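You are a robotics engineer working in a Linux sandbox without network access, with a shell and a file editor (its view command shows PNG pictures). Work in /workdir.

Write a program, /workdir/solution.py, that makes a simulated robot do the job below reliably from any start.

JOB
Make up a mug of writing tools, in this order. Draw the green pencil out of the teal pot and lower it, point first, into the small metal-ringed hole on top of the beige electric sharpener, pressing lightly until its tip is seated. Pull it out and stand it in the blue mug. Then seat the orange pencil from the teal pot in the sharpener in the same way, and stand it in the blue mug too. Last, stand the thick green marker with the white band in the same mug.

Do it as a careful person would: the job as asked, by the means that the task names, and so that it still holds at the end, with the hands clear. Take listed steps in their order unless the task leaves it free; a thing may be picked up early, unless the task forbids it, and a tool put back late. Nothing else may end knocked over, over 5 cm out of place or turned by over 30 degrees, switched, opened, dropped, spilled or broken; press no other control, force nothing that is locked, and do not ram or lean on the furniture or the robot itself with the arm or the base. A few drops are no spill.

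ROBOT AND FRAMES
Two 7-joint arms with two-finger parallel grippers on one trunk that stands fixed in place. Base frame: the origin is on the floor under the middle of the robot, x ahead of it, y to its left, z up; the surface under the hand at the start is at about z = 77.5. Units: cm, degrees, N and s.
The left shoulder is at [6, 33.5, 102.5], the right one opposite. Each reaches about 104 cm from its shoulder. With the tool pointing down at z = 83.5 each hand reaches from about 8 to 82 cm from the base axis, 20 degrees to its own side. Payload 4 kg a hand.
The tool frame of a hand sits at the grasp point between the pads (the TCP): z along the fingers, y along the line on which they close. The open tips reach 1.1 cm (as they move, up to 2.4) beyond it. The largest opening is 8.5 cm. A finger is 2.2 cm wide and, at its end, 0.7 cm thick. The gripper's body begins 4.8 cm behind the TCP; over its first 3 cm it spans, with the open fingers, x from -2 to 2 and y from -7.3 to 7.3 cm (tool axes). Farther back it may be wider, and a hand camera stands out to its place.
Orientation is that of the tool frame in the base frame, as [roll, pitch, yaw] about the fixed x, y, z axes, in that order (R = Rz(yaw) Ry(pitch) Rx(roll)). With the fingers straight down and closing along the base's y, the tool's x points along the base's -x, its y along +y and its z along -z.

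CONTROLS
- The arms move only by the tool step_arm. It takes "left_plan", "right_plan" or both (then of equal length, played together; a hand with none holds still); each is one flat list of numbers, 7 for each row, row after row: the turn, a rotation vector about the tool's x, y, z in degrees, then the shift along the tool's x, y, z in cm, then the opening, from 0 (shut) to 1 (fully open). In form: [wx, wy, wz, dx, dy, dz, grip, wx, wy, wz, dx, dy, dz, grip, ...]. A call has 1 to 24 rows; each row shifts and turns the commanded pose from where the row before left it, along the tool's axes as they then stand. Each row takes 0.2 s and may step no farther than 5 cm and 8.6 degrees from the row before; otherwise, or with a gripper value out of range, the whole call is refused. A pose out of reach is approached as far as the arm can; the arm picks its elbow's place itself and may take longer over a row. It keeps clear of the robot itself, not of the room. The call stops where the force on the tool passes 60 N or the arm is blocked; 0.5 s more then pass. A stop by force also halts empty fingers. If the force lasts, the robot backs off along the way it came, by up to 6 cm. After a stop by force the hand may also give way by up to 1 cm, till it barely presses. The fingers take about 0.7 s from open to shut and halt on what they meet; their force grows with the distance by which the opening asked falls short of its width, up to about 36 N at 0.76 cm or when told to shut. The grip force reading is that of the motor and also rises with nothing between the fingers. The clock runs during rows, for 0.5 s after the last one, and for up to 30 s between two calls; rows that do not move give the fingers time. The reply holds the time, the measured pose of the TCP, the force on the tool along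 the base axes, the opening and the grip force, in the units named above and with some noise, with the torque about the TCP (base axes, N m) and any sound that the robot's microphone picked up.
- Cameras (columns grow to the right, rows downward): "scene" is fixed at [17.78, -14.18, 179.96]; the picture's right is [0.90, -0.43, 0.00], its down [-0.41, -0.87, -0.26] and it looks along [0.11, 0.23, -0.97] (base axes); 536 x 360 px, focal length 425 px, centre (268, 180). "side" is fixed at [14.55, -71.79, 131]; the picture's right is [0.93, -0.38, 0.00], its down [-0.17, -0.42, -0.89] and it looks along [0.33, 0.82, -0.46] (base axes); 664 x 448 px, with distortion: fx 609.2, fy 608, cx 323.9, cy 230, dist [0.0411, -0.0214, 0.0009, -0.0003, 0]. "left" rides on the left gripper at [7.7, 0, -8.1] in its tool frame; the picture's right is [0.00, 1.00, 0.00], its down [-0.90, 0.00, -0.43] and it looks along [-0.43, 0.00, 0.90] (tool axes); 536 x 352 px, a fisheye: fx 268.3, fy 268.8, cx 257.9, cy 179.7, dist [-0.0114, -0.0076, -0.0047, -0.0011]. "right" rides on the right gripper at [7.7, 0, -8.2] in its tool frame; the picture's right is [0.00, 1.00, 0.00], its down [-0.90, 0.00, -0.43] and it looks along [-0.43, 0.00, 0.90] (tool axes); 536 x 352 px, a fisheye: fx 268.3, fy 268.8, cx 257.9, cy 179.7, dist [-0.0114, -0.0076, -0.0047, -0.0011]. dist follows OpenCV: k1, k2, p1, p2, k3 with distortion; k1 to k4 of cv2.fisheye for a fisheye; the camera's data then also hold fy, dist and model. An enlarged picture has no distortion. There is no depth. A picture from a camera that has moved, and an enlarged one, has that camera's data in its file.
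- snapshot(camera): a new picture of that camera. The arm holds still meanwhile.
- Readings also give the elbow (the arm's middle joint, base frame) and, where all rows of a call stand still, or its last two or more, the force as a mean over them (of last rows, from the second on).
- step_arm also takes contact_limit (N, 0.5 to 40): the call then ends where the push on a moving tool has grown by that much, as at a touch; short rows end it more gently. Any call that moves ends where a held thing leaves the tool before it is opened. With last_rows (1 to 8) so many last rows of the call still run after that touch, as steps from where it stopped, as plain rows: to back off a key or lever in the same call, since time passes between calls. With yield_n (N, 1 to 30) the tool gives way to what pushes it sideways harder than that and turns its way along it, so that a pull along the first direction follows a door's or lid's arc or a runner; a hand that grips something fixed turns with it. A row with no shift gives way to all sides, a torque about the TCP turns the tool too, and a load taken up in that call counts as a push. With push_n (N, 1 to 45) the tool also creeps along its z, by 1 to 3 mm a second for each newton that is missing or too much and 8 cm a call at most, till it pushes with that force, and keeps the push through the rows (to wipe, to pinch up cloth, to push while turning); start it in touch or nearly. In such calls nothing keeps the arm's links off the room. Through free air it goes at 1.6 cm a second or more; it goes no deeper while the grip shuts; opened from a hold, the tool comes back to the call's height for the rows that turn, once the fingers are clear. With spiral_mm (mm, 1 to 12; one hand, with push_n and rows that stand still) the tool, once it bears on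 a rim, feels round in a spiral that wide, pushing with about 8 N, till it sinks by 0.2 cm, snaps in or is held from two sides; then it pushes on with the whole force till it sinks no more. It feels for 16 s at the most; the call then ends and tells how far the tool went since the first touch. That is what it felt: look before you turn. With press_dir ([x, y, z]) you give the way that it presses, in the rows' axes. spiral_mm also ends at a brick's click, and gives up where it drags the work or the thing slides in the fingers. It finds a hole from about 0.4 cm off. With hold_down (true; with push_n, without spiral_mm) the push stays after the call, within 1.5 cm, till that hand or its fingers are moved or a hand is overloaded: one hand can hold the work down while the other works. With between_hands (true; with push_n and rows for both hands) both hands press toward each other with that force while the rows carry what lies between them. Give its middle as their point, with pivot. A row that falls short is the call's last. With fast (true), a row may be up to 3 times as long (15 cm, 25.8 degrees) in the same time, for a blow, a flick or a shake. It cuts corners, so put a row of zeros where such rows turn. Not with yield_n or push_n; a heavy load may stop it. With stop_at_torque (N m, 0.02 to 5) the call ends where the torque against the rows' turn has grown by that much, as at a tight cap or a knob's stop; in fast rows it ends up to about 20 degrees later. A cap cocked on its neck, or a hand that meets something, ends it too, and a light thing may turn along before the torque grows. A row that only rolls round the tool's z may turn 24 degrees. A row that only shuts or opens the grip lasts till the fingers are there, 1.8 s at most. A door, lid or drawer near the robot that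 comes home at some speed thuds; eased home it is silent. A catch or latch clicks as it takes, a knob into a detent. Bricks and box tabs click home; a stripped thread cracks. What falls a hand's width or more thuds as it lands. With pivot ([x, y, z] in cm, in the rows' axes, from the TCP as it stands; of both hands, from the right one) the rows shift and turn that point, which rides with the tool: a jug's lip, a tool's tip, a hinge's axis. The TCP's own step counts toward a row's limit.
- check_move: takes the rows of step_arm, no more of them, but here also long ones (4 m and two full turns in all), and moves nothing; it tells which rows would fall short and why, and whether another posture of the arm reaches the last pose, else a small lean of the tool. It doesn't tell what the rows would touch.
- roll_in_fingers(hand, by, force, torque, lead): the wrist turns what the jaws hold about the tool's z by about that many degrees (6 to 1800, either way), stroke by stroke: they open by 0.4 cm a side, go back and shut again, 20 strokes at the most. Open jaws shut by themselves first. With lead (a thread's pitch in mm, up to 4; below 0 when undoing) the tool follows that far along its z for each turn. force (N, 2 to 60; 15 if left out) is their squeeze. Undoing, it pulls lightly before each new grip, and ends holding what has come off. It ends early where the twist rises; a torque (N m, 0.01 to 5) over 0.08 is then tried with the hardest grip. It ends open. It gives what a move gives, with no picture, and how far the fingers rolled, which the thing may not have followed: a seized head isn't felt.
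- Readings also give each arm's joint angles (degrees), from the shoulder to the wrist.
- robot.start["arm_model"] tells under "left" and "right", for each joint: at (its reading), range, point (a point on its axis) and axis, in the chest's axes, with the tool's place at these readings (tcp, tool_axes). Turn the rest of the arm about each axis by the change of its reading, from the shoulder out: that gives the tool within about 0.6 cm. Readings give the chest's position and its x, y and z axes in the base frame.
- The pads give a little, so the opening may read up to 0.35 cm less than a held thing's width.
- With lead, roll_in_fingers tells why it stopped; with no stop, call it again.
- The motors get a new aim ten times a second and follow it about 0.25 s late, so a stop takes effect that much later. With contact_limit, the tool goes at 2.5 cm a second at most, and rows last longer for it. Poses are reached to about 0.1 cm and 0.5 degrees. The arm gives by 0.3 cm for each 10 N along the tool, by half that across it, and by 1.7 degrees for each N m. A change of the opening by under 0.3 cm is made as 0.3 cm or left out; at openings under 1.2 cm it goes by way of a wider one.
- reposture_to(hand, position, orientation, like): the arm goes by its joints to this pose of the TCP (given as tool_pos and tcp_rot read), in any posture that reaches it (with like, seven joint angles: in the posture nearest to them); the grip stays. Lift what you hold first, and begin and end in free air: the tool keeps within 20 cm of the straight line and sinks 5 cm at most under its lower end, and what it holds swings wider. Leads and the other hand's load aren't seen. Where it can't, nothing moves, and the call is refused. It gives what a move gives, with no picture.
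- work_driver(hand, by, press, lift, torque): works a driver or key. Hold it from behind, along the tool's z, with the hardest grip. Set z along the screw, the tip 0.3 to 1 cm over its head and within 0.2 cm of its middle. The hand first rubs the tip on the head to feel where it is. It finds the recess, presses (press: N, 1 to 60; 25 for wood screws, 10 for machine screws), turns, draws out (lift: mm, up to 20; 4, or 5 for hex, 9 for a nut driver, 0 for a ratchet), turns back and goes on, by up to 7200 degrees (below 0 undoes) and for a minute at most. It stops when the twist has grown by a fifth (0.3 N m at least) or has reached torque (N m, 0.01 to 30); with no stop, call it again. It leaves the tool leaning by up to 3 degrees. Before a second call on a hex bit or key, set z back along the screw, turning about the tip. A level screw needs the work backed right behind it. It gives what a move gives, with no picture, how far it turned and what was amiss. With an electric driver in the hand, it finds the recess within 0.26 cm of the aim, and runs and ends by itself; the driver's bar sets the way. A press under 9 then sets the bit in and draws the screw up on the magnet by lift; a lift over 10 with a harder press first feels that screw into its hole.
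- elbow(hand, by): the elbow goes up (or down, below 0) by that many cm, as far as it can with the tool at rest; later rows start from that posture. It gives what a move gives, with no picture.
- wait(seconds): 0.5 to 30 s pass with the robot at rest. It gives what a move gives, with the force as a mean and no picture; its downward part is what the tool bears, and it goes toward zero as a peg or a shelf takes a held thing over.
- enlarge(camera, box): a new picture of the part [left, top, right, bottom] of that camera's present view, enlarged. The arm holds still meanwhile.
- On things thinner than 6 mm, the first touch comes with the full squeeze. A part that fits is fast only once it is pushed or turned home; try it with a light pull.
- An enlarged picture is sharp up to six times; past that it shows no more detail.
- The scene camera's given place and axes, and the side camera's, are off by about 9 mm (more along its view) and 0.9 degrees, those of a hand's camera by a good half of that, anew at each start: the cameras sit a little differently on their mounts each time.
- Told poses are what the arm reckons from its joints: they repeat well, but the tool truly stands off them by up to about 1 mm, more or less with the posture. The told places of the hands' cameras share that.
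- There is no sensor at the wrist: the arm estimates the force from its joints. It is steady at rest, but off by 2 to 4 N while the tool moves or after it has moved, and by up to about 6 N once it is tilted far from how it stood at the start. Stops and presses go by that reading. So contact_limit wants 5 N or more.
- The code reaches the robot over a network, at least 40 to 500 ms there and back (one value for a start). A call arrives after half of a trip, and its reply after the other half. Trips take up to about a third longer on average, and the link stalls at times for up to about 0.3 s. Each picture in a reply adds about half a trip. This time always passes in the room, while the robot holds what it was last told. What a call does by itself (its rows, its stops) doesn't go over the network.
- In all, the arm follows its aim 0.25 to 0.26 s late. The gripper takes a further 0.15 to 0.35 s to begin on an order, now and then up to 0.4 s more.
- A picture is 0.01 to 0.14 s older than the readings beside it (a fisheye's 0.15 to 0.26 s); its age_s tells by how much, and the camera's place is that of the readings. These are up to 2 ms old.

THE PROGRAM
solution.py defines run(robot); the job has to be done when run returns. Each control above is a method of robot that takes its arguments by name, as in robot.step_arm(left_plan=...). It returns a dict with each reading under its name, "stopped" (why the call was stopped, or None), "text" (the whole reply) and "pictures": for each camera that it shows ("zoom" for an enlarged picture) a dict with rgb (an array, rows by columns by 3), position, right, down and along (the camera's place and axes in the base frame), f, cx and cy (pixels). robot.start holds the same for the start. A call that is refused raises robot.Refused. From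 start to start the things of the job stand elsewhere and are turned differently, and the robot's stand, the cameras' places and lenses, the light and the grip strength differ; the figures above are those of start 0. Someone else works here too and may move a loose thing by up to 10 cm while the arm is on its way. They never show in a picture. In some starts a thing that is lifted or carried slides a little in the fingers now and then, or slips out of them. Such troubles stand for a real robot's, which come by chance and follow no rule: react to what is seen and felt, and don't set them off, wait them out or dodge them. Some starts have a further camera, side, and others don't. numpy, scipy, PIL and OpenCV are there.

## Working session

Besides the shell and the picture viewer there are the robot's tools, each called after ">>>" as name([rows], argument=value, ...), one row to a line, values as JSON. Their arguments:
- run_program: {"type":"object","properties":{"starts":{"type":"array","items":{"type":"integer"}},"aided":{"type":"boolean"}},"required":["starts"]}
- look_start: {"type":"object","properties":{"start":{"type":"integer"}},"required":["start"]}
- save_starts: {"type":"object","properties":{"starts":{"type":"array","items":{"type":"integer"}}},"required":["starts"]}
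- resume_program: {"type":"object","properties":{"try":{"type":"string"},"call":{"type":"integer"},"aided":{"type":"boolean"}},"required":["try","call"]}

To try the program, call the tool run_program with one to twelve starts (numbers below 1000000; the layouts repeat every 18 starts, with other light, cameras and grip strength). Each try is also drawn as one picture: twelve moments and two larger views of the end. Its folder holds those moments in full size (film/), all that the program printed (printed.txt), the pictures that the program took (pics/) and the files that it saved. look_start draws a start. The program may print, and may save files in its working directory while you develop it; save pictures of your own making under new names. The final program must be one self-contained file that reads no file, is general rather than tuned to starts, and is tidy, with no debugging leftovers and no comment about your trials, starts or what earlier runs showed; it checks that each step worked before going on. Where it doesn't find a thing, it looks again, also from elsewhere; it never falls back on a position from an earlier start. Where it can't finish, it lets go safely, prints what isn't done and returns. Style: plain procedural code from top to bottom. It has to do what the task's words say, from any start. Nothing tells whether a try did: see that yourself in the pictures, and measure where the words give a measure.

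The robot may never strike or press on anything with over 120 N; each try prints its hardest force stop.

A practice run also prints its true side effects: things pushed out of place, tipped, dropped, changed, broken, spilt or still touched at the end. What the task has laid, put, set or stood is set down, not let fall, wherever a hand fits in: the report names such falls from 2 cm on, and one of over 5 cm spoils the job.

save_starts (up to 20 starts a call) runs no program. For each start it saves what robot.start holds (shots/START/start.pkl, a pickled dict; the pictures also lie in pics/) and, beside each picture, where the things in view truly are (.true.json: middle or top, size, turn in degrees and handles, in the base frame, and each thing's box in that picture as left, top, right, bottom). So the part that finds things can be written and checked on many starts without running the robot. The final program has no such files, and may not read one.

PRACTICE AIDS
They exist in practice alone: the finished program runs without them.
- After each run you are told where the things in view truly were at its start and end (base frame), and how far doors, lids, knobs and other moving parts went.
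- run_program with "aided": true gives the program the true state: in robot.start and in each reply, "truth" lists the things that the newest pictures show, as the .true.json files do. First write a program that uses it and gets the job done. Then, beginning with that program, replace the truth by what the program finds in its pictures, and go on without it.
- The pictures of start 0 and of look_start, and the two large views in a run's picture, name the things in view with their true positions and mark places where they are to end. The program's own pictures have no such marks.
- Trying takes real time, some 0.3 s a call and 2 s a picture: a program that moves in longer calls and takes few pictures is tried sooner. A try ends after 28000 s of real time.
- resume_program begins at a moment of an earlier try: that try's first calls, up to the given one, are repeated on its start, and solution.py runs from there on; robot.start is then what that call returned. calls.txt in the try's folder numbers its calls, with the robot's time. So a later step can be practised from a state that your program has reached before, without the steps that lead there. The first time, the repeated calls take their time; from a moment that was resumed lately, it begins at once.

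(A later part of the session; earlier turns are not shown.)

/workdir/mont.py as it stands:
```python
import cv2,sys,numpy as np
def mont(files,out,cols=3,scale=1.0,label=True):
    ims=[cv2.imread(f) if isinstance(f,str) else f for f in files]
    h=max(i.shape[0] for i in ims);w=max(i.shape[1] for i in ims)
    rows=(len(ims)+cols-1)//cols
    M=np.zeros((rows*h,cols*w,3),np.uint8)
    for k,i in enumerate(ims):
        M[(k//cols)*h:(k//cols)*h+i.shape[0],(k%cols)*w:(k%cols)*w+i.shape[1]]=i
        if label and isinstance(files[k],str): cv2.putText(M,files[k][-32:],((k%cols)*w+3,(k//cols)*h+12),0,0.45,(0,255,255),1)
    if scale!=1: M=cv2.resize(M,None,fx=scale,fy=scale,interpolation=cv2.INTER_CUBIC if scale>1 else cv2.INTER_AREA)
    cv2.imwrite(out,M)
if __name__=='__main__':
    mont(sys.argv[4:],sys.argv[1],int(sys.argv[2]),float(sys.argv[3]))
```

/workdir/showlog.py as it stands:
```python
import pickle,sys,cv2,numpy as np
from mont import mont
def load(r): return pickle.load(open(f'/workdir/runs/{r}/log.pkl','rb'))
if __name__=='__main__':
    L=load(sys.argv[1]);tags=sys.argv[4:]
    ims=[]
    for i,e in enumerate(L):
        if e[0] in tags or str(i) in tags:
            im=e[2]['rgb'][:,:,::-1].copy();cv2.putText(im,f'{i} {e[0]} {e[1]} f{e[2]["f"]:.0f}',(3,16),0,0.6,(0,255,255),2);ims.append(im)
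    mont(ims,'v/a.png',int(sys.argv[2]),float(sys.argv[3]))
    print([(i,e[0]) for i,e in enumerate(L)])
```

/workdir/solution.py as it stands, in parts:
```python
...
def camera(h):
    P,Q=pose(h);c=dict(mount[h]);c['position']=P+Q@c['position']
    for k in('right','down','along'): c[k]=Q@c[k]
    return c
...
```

```bash
cd /workdir; python3 - <<'E'
import re,ast,numpy as np
for s in (1,4,5,6,7,9):
    print('==',s)
    for l in open(f'runs/004_start{s}/printed.txt'):
        m=re.match(r'(\w+) expect \[(.*?)\] (.*)',l)
        if m:
            e=np.array(m[2].split(),float);t=ast.literal_eval(m[3])
            if m[1] in('lifted','seated','out','mlifted'): print(' ',m[1],[(np.round(np.array(x['centre'])-e,1).tolist(),x['tilt'],x['foot_top_z'][0]) for x in t],end=';')
        elif 'heard' in l or 'left the' in l or 'leaves' in l: print('\n  ',l[:230].strip())
        elif l.startswith(('mug now','pot now')): print(' ',l.strip(),end=';')
    print()
E
grep -n "at right\|check" runs/004_start6/printed.txt | sed -n '1,8p;24,48p' | cut -c1-190
```

```text
== 1
  pot now [36.  -5.  82.5];  lifted [([-0.0, 0.0, -0.1], 10, 91.8)];  seated [([0.0, -0.0, 0.0], 0, 82.5)];  seated [([0.0, -0.0, 0.0], 0, 82.5)];  out [([0.0, -0.0, 0.0], 0, 92.1)];  mug now [23.6 12.3 78.2] [0. 0. 0.];  pot now [36.1 -5.1 82.5];  lifted [([-0.0, 0.0, 0.0], 10, 91.7)];  seated [([0.0, -0.0, 0.0], 0, 82.5)];  seated [([0.0, -0.0, 0.0], 0, 82.5)];  out [([0.0, 0.0, 0.0], 0, 92.3)];  mug now [23.6 12.3 78.2] [0. 0. 0.];  mlifted [([-0.0, 2.3, -0.0], 90, 105.1)];  mug now [23.6 12.3 78.2] [0. 0. 0.];
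== 4
  pot now [36.  -5.  82.5];  lifted [([-0.0, 0.0, -0.0], 10, 91.8)];  seated [([-0.1, 0.0, 0.1], 0, 82.5)];  seated [([-0.1, 0.0, 0.1], 0, 82.5)];  out [([-0.0, -0.0, 0.0], 1, 92.2)];  mug now [36.9  7.7 78.2] [0. 0. 0.];  pot now [36.1 -5.1 82.5];  lifted [([-0.0, 0.1, -0.0], 10, 91.8)];  seated [([0.1, 0.0, 0.0], 0, 82.5)];  seated [([0.1, 0.0, 0.0], 0, 82.5)];  out [([0.0, -0.0, -0.0], 0, 92.2)];  mug now [36.9  7.7 78.2] [0. 0. 0.];  mlifted [([0.0, 2.3, 0.0], 90, 105.1)];  mug now [36.9  7.7 78.2] [0. 0. 0.];
== 5
  pot now [36.   0.  82.5];  lifted [([-0.0, -0.0, -0.0], 10, 91.7)];  seated [([0.0, -0.0, 0.0], 0, 82.5)];  seated [([0.0, -0.0, 0.0], 0, 82.5)];  out [([-0.1, 0.0, 0.0], 0, 92.1)];  mug now [30.6 11.7 78.2] [0. 0. 0.];  pot now [36.1  0.  82.5];  lifted [([-0.0, -0.1, 0.0], 10, 91.8)];  seated [([-0.1, -0.0, 0.0], 0, 82.5)];  seated [([-0.1, -0.0, 0.0], 0, 82.5)];  out [([-0.1, -0.1, 0.0], 0, 92.3)];  mug now [30.6 11.7 78.2] [0. 0. 0.];  mlifted [([-0.0, 2.3, -0.3], 91, 104.9)];  mug now [30.6 11.7 78.2] [0. 0. 0.];
== 6
  pot now [36.  -5.  82.5];  lifted [([-0.0, -0.0, 0.0], 10, 91.9)];  seated [([-0.1, -0.1, 0.1], 0, 82.5)];  seated [([-0.1, -0.1, 0.1], 0, 82.5)];  out [([0.0, 0.0, 0.0], 1, 92.0)];  mug now [37.2 38.5 78.2] [0. 0. 0.];  pot now [36.  -5.  82.5];  lifted [([-0.0, -0.0, -0.0], 10, 91.7)];  seated [([0.0, -0.0, 0.0], 0, 82.5)];  seated [([0.0, -0.0, 0.0], 0, 82.5)];  out [([-0.0, -0.1, 0.0], 0, 92.1)];  mug now [35.5 41.5 78.2] [-1.7  3.   0. ];  mlifted [([0.1, 2.3, 0.0], 90, 105.1)];  mug now [35.5 41.5 78.2] [0. 0. 0.];
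   at right [42.11, 22.73, 103.81] [-179.7, 57.8, -89.2] [175.4, -59.3, 95.9, 97.0, 55.6, 23.6, -174.8] [1.0, -3.3, -2.3] 2.97 349.7 ['heard: thud']

== 7
  pot now [ 36.  -10.   82.5];  lifted [([-0.0, -0.1, 0.0], 10, 91.7)];  seated [([-0.1, 0.1, 0.0], 0, 87.5)];  seated [([-0.1, 0.1, 0.0], 0, 87.5)];  out [([-0.2, 0.1, 0.0], 0, 92.2)];  mug now [31.1 19.5 78.2] [0. 0. 0.];  pot now [ 36.  -10.   82.5];  lifted [([0.0, -0.1, 0.0], 10, 91.8)];  seated [([-0.1, -0.0, -0.0], 0, 82.5)];  seated [([-0.1, -0.0, -0.0], 0, 82.5)];  out [([-0.1, -0.0, -0.0], 1, 92.2)];  mug now [31.1 19.5 78.2] [0. 0. 0.];  mlifted [([0.1, 2.3, 0.0], 90, 105.2)];  mug now [31.1 19.5 78.2] [0. 0. 0.];
== 9
  pot now [36.  -5.  82.5];  lifted [([-0.0, -0.0, 0.0], 10, 91.7)];  seated [([-0.1, -0.2, -0.1], 2, 87.5)];  seated [([-0.1, -0.2, -0.1], 2, 87.5)];  out [([-0.1, -0.3, -0.1], 1, 91.9)];  mug now [23.9  6.  78.2] [0. 0. 0.];  pot now [36.1 -5.1 82.5];  lifted [([0.0, 0.1, -0.1], 10, 91.7)];  seated [([0.0, 0.0, -0.2], 0, 82.5)];  seated [([0.0, 0.0, -0.2], 0, 82.5)];  out [([0.0, 0.0, -0.2], 0, 91.8)];  mug now [23.9  6.  78.2] [0. 0. 0.];  mlifted [([0.0, 2.3, 0.0], 90, 105.1)];  mug now [23.9  6.  78.2] [0. 0. 0.];
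2:  at right [41.97, -17.96, 121.99] [179.9, 0.0, 179.8] [-8.4, 17.4, -49.0, 59.2, 13.7, 108.5, 145.0] [-0.2, -0.8, -0.4] 8.5 4.8 []
5:check 0 right hand would fall short: row 4 (row 4: joint 6, 7 at its end (1 is at the shoulder); short by 1.9 cm and 10.0 degrees; another posture of the arm reaches the last pose)
6:check 1 every row is in reach
7:  at right [36.25, -6.28, 108.12] [179.9, -8.1, -79.7] [40.2, 16.4, -8.3, 81.3, 8.7, 87.5, -128.7] [1.1, 0.3, -0.2] 8.5 17.9 []
8:  at right [34.9, -6.96, 108.2] [-179.8, -5.0, -120.3] [41.9, 14.2, -1.7, 83.6, 2.0, 86.9, -164.0] [-0.7, -1.3, -0.4] 8.5 20.9 []
9:check 0 every row is in reach
10:  at right [37.18, -5.68, 108.16] [180.0, -7.9, -29.9] [35.6, 13.4, -14.6, 85.6, 11.3, 80.2, -81.5] [0.7, -1.5, 0.5] 8.5 25.5 []
12:  at right [37.15, -5.63, 108.19] [-179.9, -8.0, -30.0] [35.7, 13.4, -14.6, 85.6, 11.3, 80.2, -81.6] [0.8, -1.1, -0.1] 3.81 28.6 []
40:  at right [70.02, -2.98, 97.18] [179.7, 32.2, -120.2] [17.9, 42.2, 4.6, 66.9, -33.0, 51.7, -118.8] [0.0, -2.8, 3.0] 0.73 75.5 []
42:  at right [70.03, -2.98, 97.18] [179.7, 32.2, -120.2] [17.9, 42.2, 4.6, 66.9, -33.0, 51.7, -118.8] [-0.3, -3.1, 5.2] 0.73 78.0 []
46:  at right [69.96, -2.99, 106.74] [179.9, 31.6, -120.1] [19.2, 39.3, 7.7, 54.3, -29.6, 66.0, -127.1] [1.0, -2.4, -1.8] 0.73 81.5 []
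48:check 0 every row is in reach
50:  at right [59.96, -3.02, 112.69] [179.9, 31.6, -120.2] [23.9, 24.0, 8.2, 69.5, -27.0, 64.7, -130.3] [-0.2, -1.1, -2.1] 0.73 89.0 []
51:  at right [50.04, 24.92, 112.36] [174.1, 25.7, -99.0] [44.5, 58.1, 6.4, 2.4, -26.5, 101.2, -149.1] [-0.7, -1.2, -1.4] 0.73 92.7 []
53:  at right [49.24, 26.24, 111.5] [174.1, 25.8, -98.1] [45.7, 59.0, 8.6, 2.0, -28.7, 100.6, -149.1] [0.3, -3.1, -2.0] 0.73 96.0 []
54:  at right [45.45, 32.31, 104.05] [172.0, 25.5, -92.9] [50.5, 65.7, 20.6, 1.2, -42.1, 96.6, -146.8] [-0.8, -1.1, -1.1] 0.73 100.5 []
55:  at right [39.99, 40.26, 91.93] [170.6, 27.4, -86.5] [58.6, 76.6, 118.0, 2.6, -141.3, 88.0, -143.2] [0.9, -2.4, 0.5] 0.66 138.2 []
57:  at right [39.96, 40.27, 91.93] [170.7, 27.4, -86.4] [58.5, 76.6, 117.9, 2.3, -141.2, 87.9, -143.2] [0.9, -2.5, 0.2] 0.66 140.1 []
58:  at right [39.96, 40.29, 91.93] [170.5, 27.6, -86.5] [58.6, 76.7, 117.7, 2.7, -141.3, 88.1, -143.0] [0.4, -2.1, -1.2] 2.59 141.5 []
59:  at right [40.02, 40.24, 92.6] [170.6, 27.8, -86.5] [58.1, 76.0, 117.4, 1.7, -141.0, 87.8, -143.4] [-0.9, -1.0, -1.6] 2.59 142.5 []
60:  at right [40.01, 40.25, 92.57] [170.6, 27.8, -86.5] [58.1, 76.0, 117.4, 1.7, -141.0, 87.8, -143.4] [-1.0, -1.0, -1.5] 8.5 144.4 []
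61:  at right [39.84, 40.07, 94.41] [170.9, 28.1, -86.5] [58.1, 74.5, 116.8, 1.6, -140.3, 88.7, -144.0] [0.5, -1.0, -1.3] 8.5 145.4 []
62:  at right [39.57, 25.06, 109.27] [179.7, 20.0, -80.3] [73.6, 62.9, 112.1, 40.7, -108.7, 116.8, -118.0] [-0.6, -1.4, -1.8] 8.5 148.6 []
63:  at right [45.12, -5.03, 115.01] [-179.9, 0.4, -79.8] [70.3, 36.3, 80.0, 59.0, -38.5, 109.0, -87.0] [-1.2, -0.2, 1.1] 8.5 152.7 []
64:  at right [36.29, -6.39, 108.24] [-179.9, -8.4, -79.8] [95.7, 36.2, 90.4, 83.1, -28.0, 95.6, -88.4] [0.0, -0.2, -0.5] 8.5 154.1 []
65:  at right [34.97, -6.86, 108.1] [-179.9, -4.9, -120.3] [94.2, 41.5, 100.7, 85.4, -37.0, 102.8, -118.6] [0.0, -0.8, 1.9] 8.5 157.1 []
66:check 0 every row is in reach
67:  at right [37.2, -5.69, 108.2] [180.0, -8.1, -29.8] [99.2, 24.9, 79.2, 87.6, -18.2, 82.4, -50.4] [-0.5, -1.0, 0.1] 8.5 161.7 []
69:  at right [37.2, -5.65, 108.2] [180.0, -8.1, -30.0] [99.3, 24.9, 79.3, 87.6, -18.2, 82.4, -50.5] [-0.5, -1.4, 0.4] 3.85 164.9 []
70:check 0 every row is in reach
71:  at right [40.81, -1.46, 101.55] [169.4, 27.3, -85.1] [65.0, 35.8, 69.3, 91.9, -57.5, 94.3, -71.6] [0.0, -2.2, -0.2] 3.85 167.4 []
72:  at right [40.95, -4.34, 98.9] [169.6, 27.4, -85.4] [62.1, 36.2, 68.5, 96.9, -57.1, 91.7, -65.3] [0.6, -1.5, -0.9] 3.85 169.8 []
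73:  at right [39.53, -2.43, 92.7] [169.7, 26.9, -85.2] [64.0, 40.8, 65.8, 103.4, -62.1, 84.9, -60.8] [0.4, -1.9, -0.5] 3.85 173.0 []
```

```bash
cd /workdir; python3 - <<'E'
from showlog import *
ims=[]
for s in (4,5,6,7,9):
    L=load(f'004_start{s}')
    def g(tag,h,k=0): return [e for e in L if e[0]==tag and e[1]==h][k][2]['rgb'][:,:,::-1].copy()
    ims+=[g('pot','right'),g('hole','right',3),g('hole','left',3),g('held','left',3),g('mug','right',3),g('marker','right',0)]
mont(ims,'v/a.png',6,0.55)
E
```

```text
(no output)
```

View /workdir/v/a.png

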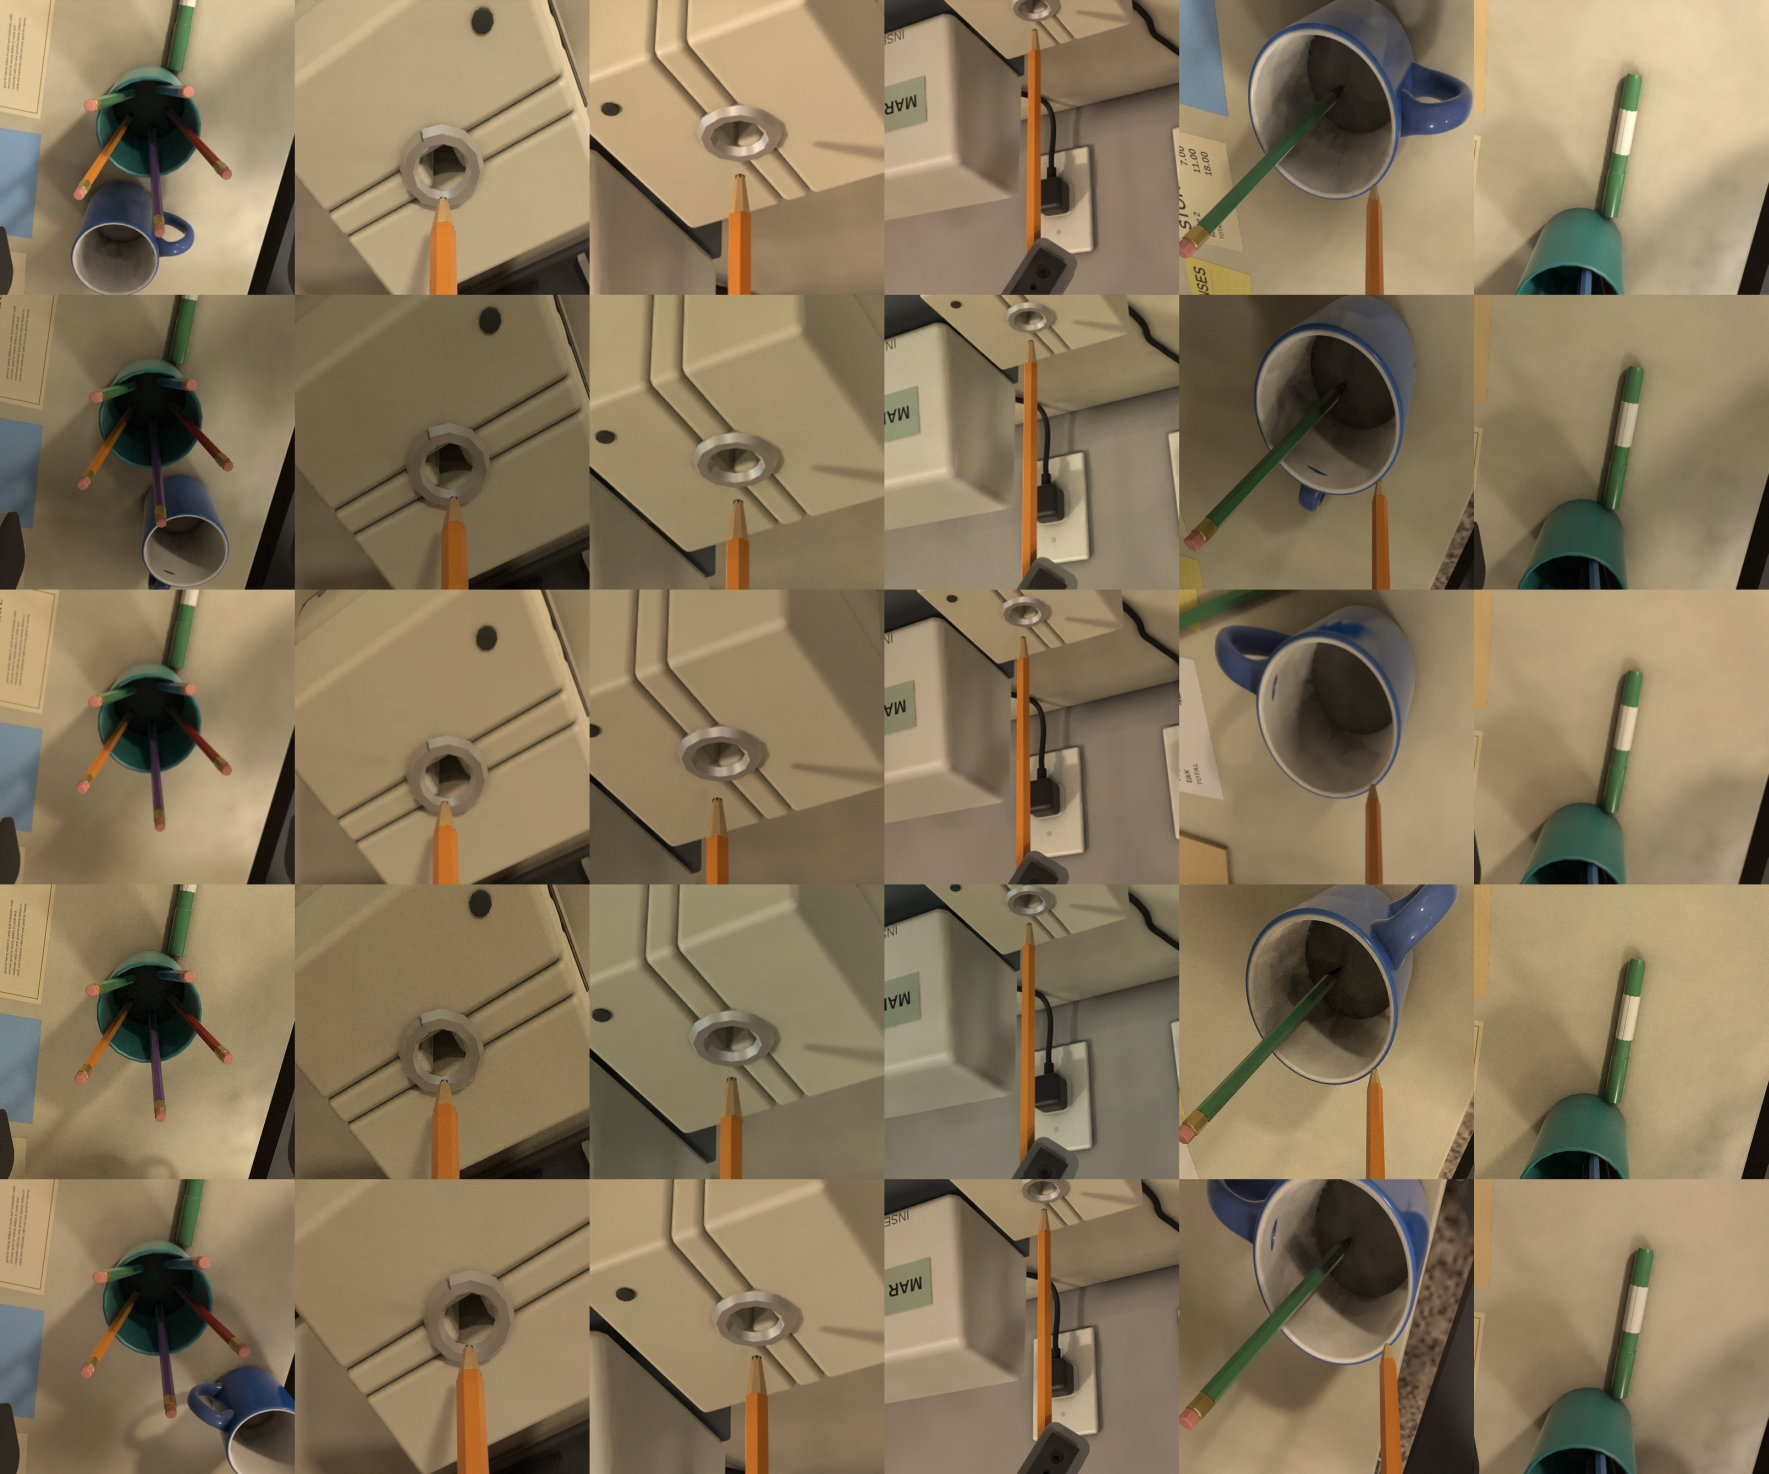

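```bash
cd /workdir; cat > ds.py <<'E'
from showlog import *
RUNS=['003_start0']+[f'004_start{s}' for s in (1,4,5,6,7,9)]
def chroma(rgb):
    l=np.log(cv2.GaussianBlur(rgb.astype(np.float32),(0,0),1.0)+6)
    return l[...,0]-l[...,1],l[...,2]-l[...,1],l[...,1]
def base(L,h):
    e=[e for e in L if e[0]=='survey' and e[1]==h][0]
    u,v,g=chroma(e[2]['rgb']);sl=np.s_[110:200,120:420]
    return np.median(u[sl]),np.median(v[sl]),np.median(g[sl])
E
python3 - <<'E'
from ds import *
H=np.zeros((3,600,600))
ims=[]
for r in RUNS:
    L=load(r);B={h:base(L,h) for h in('left','right')};print(r,np.round(B['left'],2),np.round(B['right'],2))
    for e in L:
        k={'pot':0,'mug':1,'inmug':1,'marker':1,'held':2,'mheld':2,'lifted':2}.get(e[0])
        if k is None: continue
        u,v,g=chroma(e[2]['rgb']);b=B[e[1]]
        gr=np.hypot(cv2.Sobel(u,-1,1,0),cv2.Sobel(u,-1,0,1))+np.hypot(cv2.Sobel(v,-1,1,0),cv2.Sobel(v,-1,0,1))
        ok=(gr<0.35)&(g>3.3)
        H[k]+=np.histogram2d(v[ok]-b[1],u[ok]-b[0],600,[[-1.5,1.5],[-1.5,1.5]])[0]
    for h in('right','left'):
        e=[e for e in L if e[0]=='hole' and e[1]==h][1];u,v,g=chroma(e[2]['rgb'])
        ims.append(cv2.cvtColor(np.clip(128+(v-B[h][1])*500,0,255).astype(np.uint8),cv2.COLOR_GRAY2BGR))
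out=[]
for k in range(3):
    im=cv2.applyColorMap((np.log1p(H[k])/np.log1p(H[k]).max()*255).astype(np.uint8),cv2.COLORMAP_INFERNO)
    for t in np.arange(-1.5,1.5,0.25):
        p=int((t+1.5)*200);c=(90,90,90) if abs(t%0.5)<1e-6 else (45,45,45);cv2.line(im,(p,0),(p,599),c,1);cv2.line(im,(0,p),(599,p),c,1)
        if abs(t%0.5)<1e-6: cv2.putText(im,f'{t}',(p+2,12),0,0.4,(255,255,255));cv2.putText(im,f'{t}',(2,p-2),0,0.4,(255,255,255))
    out.append(im)
mont(ims[:12],'v/b.png',6,0.56);b=cv2.imread('v/b.png');cv2.imwrite('v/a.png',np.vstack([np.hstack(out),cv2.resize(b,(1800,600))]))
E
```

```text
003_start0 [ 0.17 -0.27  5.03] [ 0.12 -0.26  5.07]
004_start1 [ 0.11 -0.25  4.98] [ 0.09 -0.25  5.02]
004_start4 [ 0.14 -0.25  5.15] [ 0.11 -0.24  5.15]
004_start5 [ 0.1  -0.27  5.13] [ 0.12 -0.29  4.78]
004_start6 [ 0.13 -0.26  4.99] [ 0.14 -0.29  5.  ]
004_start7 [ 0.06 -0.24  4.99] [ 0.13 -0.31  5.14]
004_start9 [ 0.12 -0.25  5.17] [ 0.15 -0.27  5.06]
```

View /workdir/v/a.png

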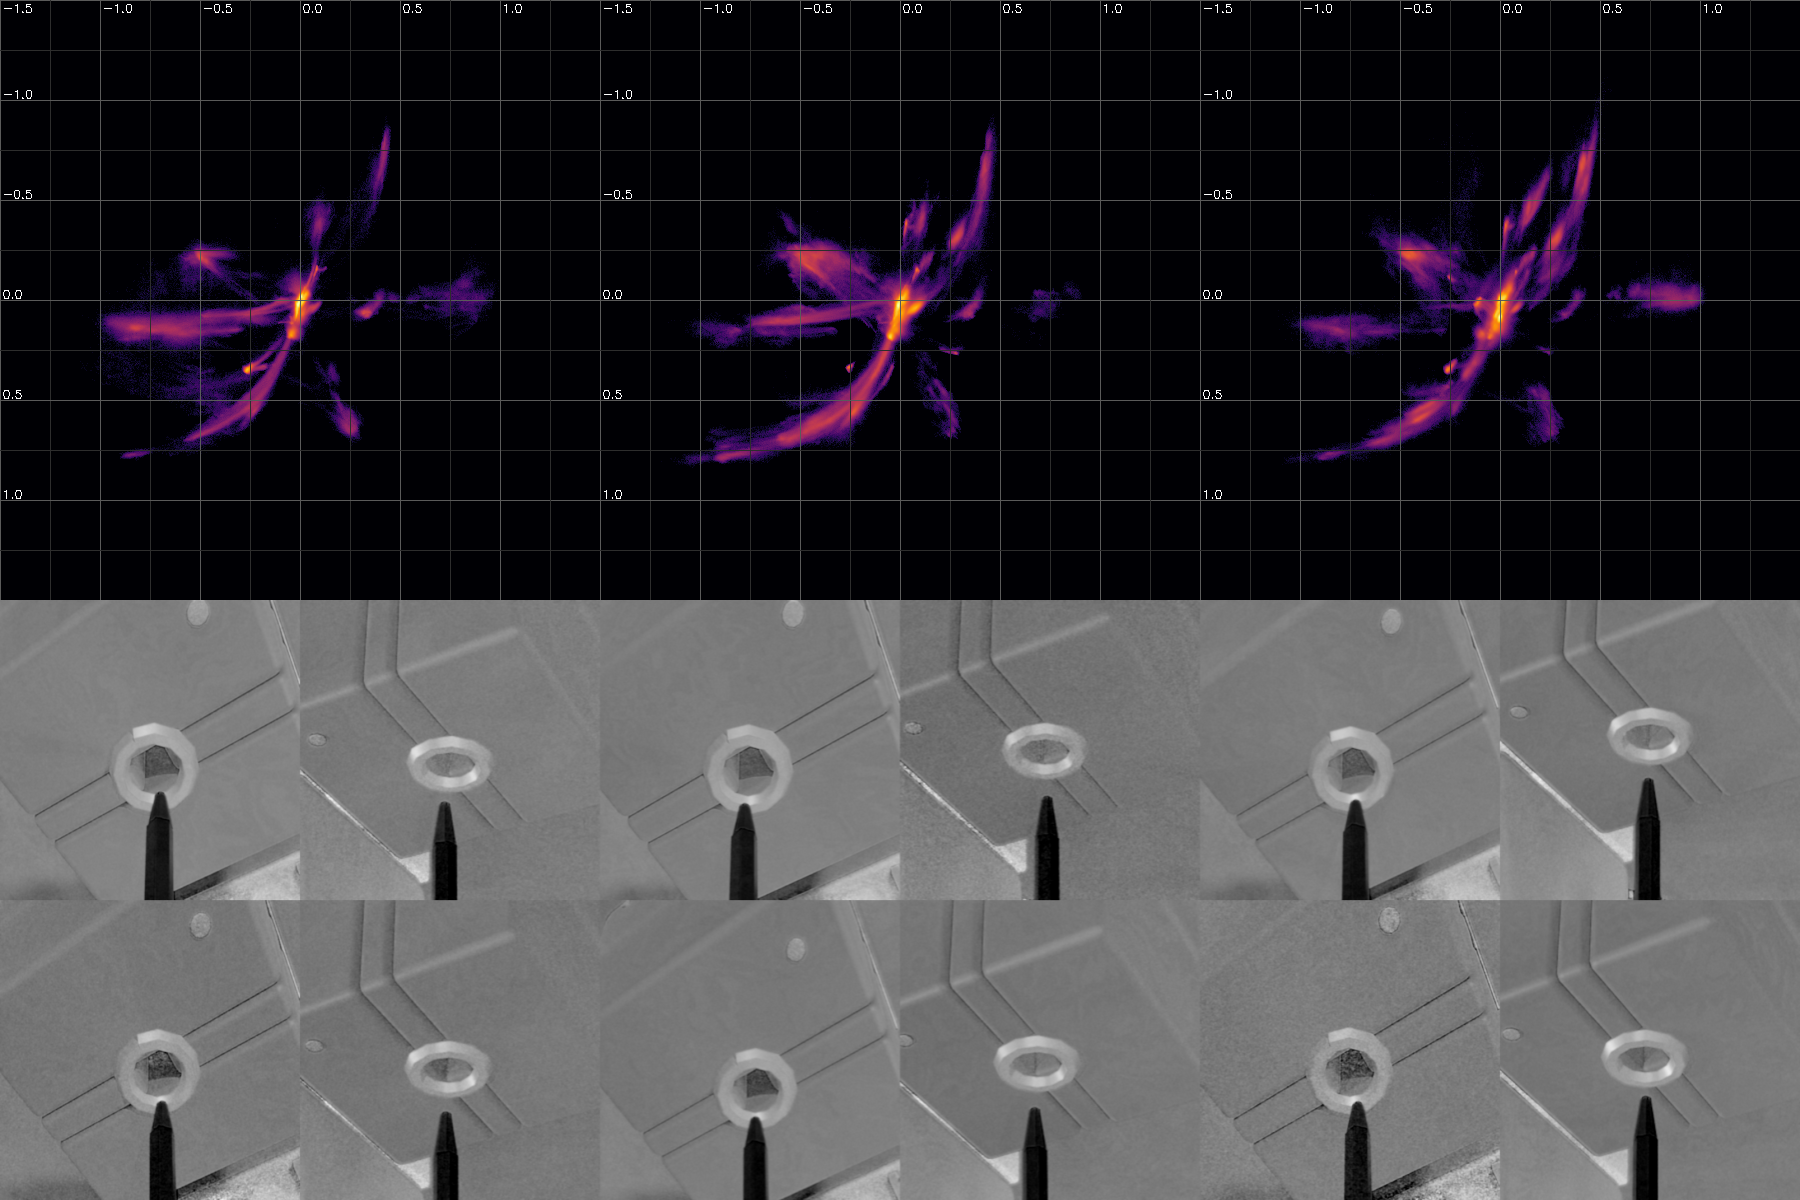

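```bash
cd /workdir; mkdir -p src; cat > src/10_head.py <<'E'
"""Make up a mug of writing tools.

The right hand does the work; the left hand only carries a second camera.
Lengths are in cm, angles in degrees and forces in N, all in the base frame.
A rod (a pencil or the marker) is a pair: its lower tip and the unit vector
from there towards its upper end.
"""
import itertools

import cv2
import numpy as np
from scipy.optimize import least_squares
from scipy.spatial.transform import Rotation

HAND, EYE = "right", "left"
UP = np.array([0.0, 0.0, 1.0])

DESK = 77.5
POT = {"name": "pot", "colour": "teal", "radius": 4.0, "rim": DESK + 10.0, "floor": DESK + 0.5}
MUG = {"name": "mug", "colour": "blue", "radius": 3.9, "rim": DESK + 9.5, "floor": DESK + 0.7}
MUG_BORE = 3.5
SHARPENER_TOP = DESK + 10.0
SEAT_DEPTH = 5.0
RING_HEIGHT, RING_RADIUS, RING_WIDTH = SHARPENER_TOP + 0.1, 1.15, 0.56

# "paint" lists the coloured stretches, measured from the tip; "slant" is the angle between
# the rod and the fingers that hold it.
PENCIL = {"length": 17.6, "radius": 0.38, "paint": [(1.6, 16.0)], "slant": 36.0}
GREEN_PENCIL = dict(PENCIL, name="green pencil", colour="green")
ORANGE_PENCIL = dict(PENCIL, name="orange pencil", colour="orange")
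MARKER = {"name": "marker", "colour": "green", "length": 13.0, "radius": 0.75,
          "paint": [(0.0, 6.7), (10.2, 13.0)], "slant": 45.0}

# Limits on log(red / green) and log(blue / green), relative to the colour of the desk.
COLOURS = {
    "green": ((-1.0, -0.2), (-0.7, -0.06)),
    "teal": ((-1.5, -0.25), (0.0, 0.27)),
    "blue": ((-1.5, -0.06), (0.36, 1.5)),
    "orange": ((0.24, 0.62), (-1.5, -0.36)),
    "pink": ((0.19, 0.5), (-0.08, 0.17)),
}
E
cat > src/20_geometry.py <<'E'


# ---------------------------------------------------------------- geometry

def unit(v):
    return np.asarray(v, float) / np.linalg.norm(v)


def apart(a, b):
    return float(np.linalg.norm(np.asarray(a) - b))


def heading(azimuth):
    a = np.radians(azimuth)
    return np.stack([np.cos(a), np.sin(a), np.zeros_like(a)], -1)


def azimuth_of(v):
    return float(np.degrees(np.arctan2(v[1], v[0])))


def leaning(azimuth, lean):
    return heading(azimuth) * np.sin(np.radians(lean)) + UP * np.cos(np.radians(lean))


def angle_between(a, b):
    return float(np.degrees(np.arctan2(np.linalg.norm(np.cross(a, b)), np.dot(a, b))))


def at_height(point, z):
    return np.array([point[0], point[1], z])


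def turn_onto(a, b):
    """The smallest rotation that takes direction a to direction b."""
    axis = np.cross(a, b)
    axis = axis / max(np.linalg.norm(axis), 1e-9)
    return Rotation.from_rotvec(axis * angle_between(a, b), degrees=True).as_matrix()


def pointing(azimuth, tilt):
    """Tool axes with the fingers tilted from straight down towards an azimuth, camera behind."""
    z, y = leaning(azimuth, 180.0 - tilt), heading(azimuth + 90.0)
    return np.column_stack([np.cross(y, z), y, z])


def closest_to_lines(origins, directions):
    """The point nearest to several lines, and its distance from each."""
    across = [np.eye(3) - np.outer(d, d) for d in directions]
    point = np.linalg.lstsq(sum(across), sum(a @ o for a, o in zip(across, origins)), rcond=None)[0]
    return point, np.array([np.linalg.norm(a @ (point - o)) for a, o in zip(across, origins)])


def distance_to_segment(points, a, b):
    share = np.clip((points - a) @ (b - a) / np.dot(b - a, b - a), 0, 1)
    return np.linalg.norm(points - a - share[..., None] * (b - a), axis=-1)
E
cat > src/40_vision.py <<'E'


# ---------------------------------------------------------------- reading pictures

def project(view, points):
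    offset = np.asarray(points, float) - view["position"]
    depth = np.maximum(offset @ view["along"], 1e-3)
    x, y = offset @ view["right"] / depth, offset @ view["down"] / depth
    radius = np.hypot(x, y) + 1e-9
    scale = 1.0
    if view.get("model") == "fisheye":
        t = np.arctan(radius)
        scale = t * np.polyval([*view["dist"][::-1], 1.0], t * t) / radius
    return np.stack([view["cx"] + view["f"] * x * scale,
                     view["cy"] + view.get("fy", view["f"]) * y * scale], -1)


def sight_line(view, pixel):
    return unit(view["along"] + view["right"] * (pixel[0] - view["cx"]) / view["f"]
                + view["down"] * (pixel[1] - view["cy"]) / view["f"])


def sample(view, image, points):
    """The image's values where the points appear; NaN outside the picture."""
    pixels = project(view, points).astype(np.float32)
    table = pixels.reshape(-1, pixels.shape[-2], 2).clip(-9, 9999)
    values = cv2.remap(image, table, None, cv2.INTER_LINEAR, borderValue=np.nan)
    return values.reshape(pixels.shape[:-1])


def mean_seen(values, least=0.3):
    """Mean over the last axis of the values that are in the picture; 0 where too few are."""
    seen = np.isfinite(values).sum(-1)
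    return np.nansum(values, -1) / np.maximum(seen, 1) * (seen >= least * values.shape[-1])


def with_colours(picture, desk_colour):
    logs = np.log(cv2.GaussianBlur(picture["rgb"].astype(np.float32), (0, 0), 1.0) + 6)
    return dict(picture, redness=logs[..., 0] - logs[..., 1] - np.float32(desk_colour[0]),
                blueness=logs[..., 2] - logs[..., 1] - np.float32(desk_colour[1]))


def colour_mask(view, colour):
    mask = np.ones_like(view["redness"])
    for image, (low, high) in zip((view["redness"], view["blueness"]), COLOURS[colour]):
        mask *= np.clip(0.5 + np.minimum(image - low, high - image) / 0.08, 0, 1)
    return mask


def level_grid(centre, half, step):
    ticks = np.arange(-half, half + step / 2, step)
    x, y = np.meshgrid(ticks, ticks)
    return centre + np.stack([x, y, np.zeros_like(x)], -1)


def best_on_grid(score, centre, half, steps):
    """The level point near centre with the highest score, searched coarse to fine."""
    for step in steps:
        grid = level_grid(centre, half, step).reshape(-1, 3)
        scores = score(grid)
        centre, half = grid[np.argmax(scores)], 1.5 * step
    return centre, float(scores.max())


def find_cup(view, cup, around, reach):
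    """The centre of the pot's or the mug's rim, or None."""
    mask = colour_mask(view, cup["colour"])
    radius, rim = cup["radius"], cup["rim"]
    turns = np.arange(0.0, 360.0, 12.0)
    front, back = np.cos(np.radians(turns)) > 0.4, np.cos(np.radians(turns)) < 0.1

    def score(centres):
        to_camera = view["position"] - centres
        spokes = heading(np.degrees(np.arctan2(to_camera[:, 1], to_camera[:, 0]))[:, None] + turns)

        def circle(r, z, part=slice(None)):
            points = centres[:, None] + r * spokes[:, part] + (z - rim) * UP
            return mean_seen(sample(view, mask, points), 0.45)

        wall_in_view = np.clip(np.hypot(to_camera[:, 0], to_camera[:, 1]) / radius - 1, 0, 1)
        wall = circle(radius, rim - 1.0, front) + circle(radius, rim - 4.0, front)
        total = 0.25 * wall * wall_in_view - circle(radius + 0.5, rim, back)
        if cup is MUG:
            return total + circle(radius - 0.08, rim) - 2 * circle(radius - 0.55, rim)
        return total + circle(radius - 0.25, rim) - circle(radius + 1.5, rim, back)

    centre, best = best_on_grid(score, at_height(around, rim), reach, (0.4, 0.1))
    return (centre, best) if best > 0.45 else None


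def find_ring(view, around, reach):
    """The centre of the sharpener's grey ring, or None."""
    grey = np.clip(view["blueness"], -0.1, 0.25)
    spokes = heading(np.arange(0.0, 360.0, 7.5))

    def score(centres):
        def circle(r):
            return sample(view, grey, centres[:, None] + r * spokes)

        edge = RING_WIDTH / 2
        ring = (circle(RING_RADIUS - edge / 2) + circle(RING_RADIUS + edge / 2)) / 2
        beside = np.maximum(circle(RING_RADIUS - 2 * edge), circle(RING_RADIUS + 2 * edge))
        return mean_seen(np.clip(ring - beside, -0.08, 0.08), 0.6) / 0.08

    centre, best = best_on_grid(score, at_height(around, RING_HEIGHT), reach, (0.2, 0.05))
    if best < 0.35:
        return None
    radii = np.arange(0.5, 1.85, 0.02)
    for _ in range(3):
        profile = sample(view, grey, centre + radii[None, :, None] * spokes[:, None])
        inside = np.abs(radii - RING_RADIUS) < RING_WIDTH / 4
        level = np.median(profile[:, inside], axis=1, keepdims=True)
        housing = np.median(profile[:, radii > 1.65], axis=1, keepdims=True)
        usable = (level - housing)[:, 0] > 0.04
        if usable.sum() < len(spokes) / 2:
            return None
        on_ring = np.clip((profile - housing) / (level - housing + 1e-6), 0, 1)[usable]
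        outer = RING_RADIUS + 0.02 * on_ring[:, radii > RING_RADIUS].sum(1)
        inner = RING_RADIUS - 0.02 * on_ring[:, radii < RING_RADIUS].sum(1)
        along = spokes[usable, :2]
        stretch = np.column_stack([along[:, 0] ** 2 - along[:, 1] ** 2, along[:, 0] * along[:, 1]])
        fit = least_squares(lambda p: along @ p[:2] + p[2] + stretch @ p[3:] - (outer + inner) / 2,
                            [0, 0, RING_RADIUS, 0, 0], loss="cauchy", f_scale=0.02)
        centre = centre + [*fit.x[:2], 0.0]
    return centre, best


def eraser_pixels(view, around):
    size = 0.7 * view["f"] / apart(view["position"], around)
    disc = cv2.getStructuringElement(cv2.MORPH_ELLIPSE, (int(0.2 * size) * 2 + 1,) * 2)
    mask = cv2.morphologyEx((colour_mask(view, "pink") > 0.5).astype(np.uint8), cv2.MORPH_OPEN, disc)
    _, _, stats, centres = cv2.connectedComponentsWithStats(mask)
    return [centre for (_, _, width, height, area), centre in zip(stats[1:], centres[1:])
            if 0.3 * size ** 2 < area and max(width, height) < 2.3 * size]


def find_erasers(views, around, slack):
    """Erasers near a point that several views agree on: (place, {view number: pixel}) each."""
    pixels = [eraser_pixels(view, around) for view in views]
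    found = []
    for i, j in itertools.combinations(range(len(views)), 2):
        for a, b in itertools.product(pixels[i], pixels[j]):
            point, misses = closest_to_lines([views[i]["position"], views[j]["position"]],
                                             [sight_line(views[i], a), sight_line(views[j], b)])
            if misses.max() > slack or apart(point[:2], around[:2]) > 11 or abs(point[2] - around[2]) > 7:
                continue
            seen = {}
            for k, view in enumerate(views):
                limit = 2 * slack * view["f"] / apart(view["position"], point)
                near = min(pixels[k], key=lambda p: apart(p, project(view, point)), default=None)
                if near is not None and apart(near, project(view, point)) < limit:
                    seen[k] = tuple(near)
            if len(seen) >= max(2, len(views) - 2):
                point, misses = closest_to_lines([views[k]["position"] for k in seen],
                                                 [sight_line(views[k], p) for k, p in seen.items()])
                found.append((misses.mean() / slack - len(seen), point, seen))
    erasers, used = [], set()
    for _, point, seen in sorted(found, key=lambda f: f[0]):
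        if not used & set(seen.items()):
            erasers.append((point, seen))
            used |= set(seen.items())
    return erasers


def remounted(view, error):
    """The view of a hand camera that sits off its told place: a shift and a turn, in its own axes."""
    axes = np.column_stack([view["right"], view["down"], view["along"]])
    turned = axes @ Rotation.from_rotvec(error[3:], degrees=True).as_matrix()
    return dict(view, position=view["position"] + axes @ error[:3],
                right=turned[:, 0], down=turned[:, 1], along=turned[:, 2])


def fit_mount(views, erasers):
    """The mount error that makes the views agree on the erasers, and the misfit that is left."""
    def misses(error):
        moved = [remounted(view, error) for view in views]
        return np.concatenate([
            closest_to_lines([moved[k]["position"] for k in seen],
                             [sight_line(moved[k], p) for k, p in seen.items()])[1]
            for _, seen in erasers])

    fit = least_squares(lambda e: np.r_[misses(e) / 0.06, e / 0.4], np.zeros(6), loss="soft_l1")
    return fit.x, float(np.median(misses(fit.x)))


def trace_rod(view, thing, rod, stretch, slack):
    """Finds a rod's paint beside where it is expected.

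    stretch is the part to look at, measured from the tip; slack is how far aside each end of
    that part may lie. Gives points on the seen centre line: (first paint, last paint).
    """
    tip, up = rod
    across = unit(np.cross(up, tip - view["position"]))
    step, radius = 0.04, thing["radius"]
    along = np.arange(stretch[0], stretch[1], 0.1)
    half = int((max(slack) + 2.5 * radius) / step)
    aside = step * np.arange(-half, half + 1)
    strip = np.nan_to_num(sample(view, colour_mask(view, thing["colour"]),
                                 tip + along[:, None, None] * up + aside[None, :, None] * across))

    offsets = step * np.arange(-int(2 * radius / step), int(2 * radius / step) + 1)
    core, flank = np.abs(offsets) < 0.8 * radius, np.abs(offsets) > 1.35 * radius
    ridge = cv2.filter2D(strip, -1, (core / core.sum() - flank / flank.sum())[None])
    share = (along - along[0]) / (along[-1] - along[0])
    ends = np.array(list(itertools.product(*(np.arange(-s, s + 0.01, 0.12) for s in slack))))
    lines = ends[:, :1] * (1 - share) + ends[:, 1:] * share
    rows = np.arange(len(along))
    line = lines[np.argmax(ridge[rows, np.rint(lines / step).astype(int) + half].sum(1))]

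    for _ in range(2):
        band = strip * (np.abs(aside - line[:, None]) < 1.7 * radius)
        width = band.sum(1) * step
        painted = (width > radius) & (ridge[rows, np.rint(line / step).astype(int).clip(-half, half) + half] > 0.3)
        if painted.sum() < 25:
            return None
        middle = band[painted] @ aside / band[painted].sum(1)
        fit = least_squares(lambda p: np.polyval(p, along[painted]) - middle,
                            np.polyfit(along, line, 1), loss="cauchy", f_scale=0.03)
        line = np.polyval(fit.x, along)
    solid = np.flatnonzero(np.convolve(painted, np.ones(7), "valid") == 7)
    if len(solid) == 0:
        return None
    return [tip + along[i] * up + line[i] * across for i in (solid[0], solid[-1] + 6)]


def line_from_traces(views, traces, guess):
    """The straight line that the traces of several views show: a point on it and its direction."""
    normals = np.array([unit(np.cross(a - view["position"], b - view["position"]))
                        for view, (a, b) in zip(views, traces)])
    up = np.linalg.svd(normals)[2][-1]
    up = up * np.sign(up @ guess[1])
    levels = [normal @ view["position"] for normal, view in zip(normals, views)]
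    return np.linalg.lstsq(np.vstack([normals, up]), [*levels, up @ guess[0]], rcond=None)[0], up


def along_line(line, view, point):
    """How far along the line the camera's sight line through the point passes it."""
    sight = unit(point - view["position"])
    return float((closest_to_lines([line[0], point], [line[1], sight])[0] - line[0]) @ line[1])


def find_lying(view, thing, around, reach):
    """A rod that lies on the desk: ((tip, up), how well it fits), or None."""
    step, radius, length = 0.2, thing["radius"], thing["length"]
    grid = level_grid(at_height(around, DESK + radius), reach + length / 2, step)
    paint, pink = (np.nan_to_num(sample(view, cv2.blur(colour_mask(view, colour), (2, 2)), grid))
                   for colour in (thing["colour"], "pink"))
    if paint.sum() * step ** 2 < 3:
        return None
    kernel = level_grid(np.zeros(3), step * int(length / 2 / step + 6), step)
    best = (0.0, None)
    for azimuth in np.arange(0.0, 360.0, 3.0):
        along = kernel @ heading(azimuth) + length / 2
        aside = np.abs(kernel @ heading(azimuth + 90))
        on_rod, core = (along > 0) & (along < length), aside < 0.75 * radius
        painted = core & np.any([(along > a) & (along < b) for a, b in thing["paint"]], axis=0)
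        bare = core & ~painted & (along > -1) & (along < length + 1)
        flank = on_rod & (aside > 1.3 * radius) & (aside < 1.3 * radius + 0.6)
        score = cv2.filter2D(paint, -1, painted / painted.sum() - flank / flank.sum() - 0.5 * bare / bare.sum())
        if thing is not MARKER:
            eraser = core & on_rod & (along > length - 0.7)
            score += 0.2 * cv2.filter2D(pink, -1, eraser / eraser.sum())
        place = np.unravel_index(np.argmax(score), score.shape)
        if score[place] > best[0]:
            best = (float(score[place]), (grid[place] - heading(azimuth) * length / 2, heading(azimuth)))
    return (best[1], best[0]) if best[0] > 0.55 else None
E
cat > vt.py <<'E'
import time
from ds import *
for f in('10_head','20_geometry','40_vision'): exec(open(f'/workdir/src/{f}.py').read())
np.set_printoptions(precision=2,suppress=True,linewidth=170)
def data(r):
    L=load(r);B={h:base(L,h) for h in('left','right')}
    return [(e[0],e[1],with_colours(e[2],B[e[1]]),e[3],e[4]) for e in L]
def tr(L,name):
    for e in L:
        for t in e[3]:
            if t['name']==name: return np.array(t.get('centre',t.get('top')))
E
python3 - <<'E'
from vt import *
ERR={}
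for r in RUNS:
    L=data(r);pot=tr(L,'teal pencil pot')
    tops=[at_height(pot,86.73)+heading(a)*3.36+8.5*leaning(a,10.2) for a in(-36,36,108,180,-108)]
    k=[i for i,e in enumerate(L) if e[0]=='pre2'][0]
    V=[e[2] for e in L[:k+1] if e[0] in('pot','pre','pre2')]
    t0=time.time();E=find_erasers(V,at_height(pot,94),0.6)
    f=lambda E:np.array([min((p-t for t in tops),key=np.linalg.norm) for p,_ in E])
    err,mis=fit_mount(V,E);V2=[remounted(v,err) for v in V];E2=find_erasers(V2,at_height(pot,94),0.2)
    print(r,[len(eraser_pixels(v,at_height(pot,94))) for v in V],len(E),f(E).mean(0),'err',err,round(mis,3),len(E2),f(E2).mean(0),f(E2).std(0),round(time.time()-t0,1))
    ERR[r]=err
pickle.dump(ERR,open('err.pkl','wb'))
E
```

```text
003_start0 [5, 5, 5, 5, 6, 3] 5 [-0.04  0.2   0.29] err [ 0.   -0.14  0.53  0.17 -0.23 -0.32] 0.019 5 [0.08 0.06 0.08] [0.02 0.03 0.02] 1.4
004_start1 [5, 5, 5, 6, 4] 5 [0.14 0.07 0.22] err [ 0.12 -0.2   0.12  0.12  0.13 -0.18] 0.021 5 [ 0.01 -0.09 -0.03] [0.04 0.03 0.02] 0.5
004_start4 [5, 5, 5, 5, 3] 5 [ 0.06 -0.01 -0.01] err [-0.04 -0.06 -0.09  0.03  0.23 -0.01] 0.019 5 [ 0.02 -0.06 -0.08] [0.05 0.05 0.03] 0.4
004_start5 [5, 5, 5, 5, 4] 5 [-0.03 -0.08 -0.16] err [-0.14  0.08 -0.55 -0.14 -0.03 -0.06] 0.014 5 [ 0.05  0.01 -0.01] [0.06 0.04 0.04] 0.3
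004_start6 [5, 5, 5, 5, 4] 5 [-0.07  0.25  0.2 ] err [-0.04 -0.26 -0.65  0.16  0.05  0.08] 0.015 5 [-0.06  0.08 -0.07] [0.05 0.04 0.03] 0.8
004_start7 [5, 5, 5, 5, 3] 5 [ 0.05 -0.07 -0.04] err [-0.16 -0.02 -0.11  0.12  0.14  0.13] 0.016 5 [ 0.14 -0.08 -0.11] [0.05 0.05 0.01] 0.7
004_start9 [5, 5, 5, 6, 3] 5 [-0.77 -0.41  0.07] err [-0.75  0.21  1.49 -0.04 -0.   -0.1 ] 0.017 5 [-0.04 -0.01  0.  ] [0.06 0.06 0.01] 0.3
```

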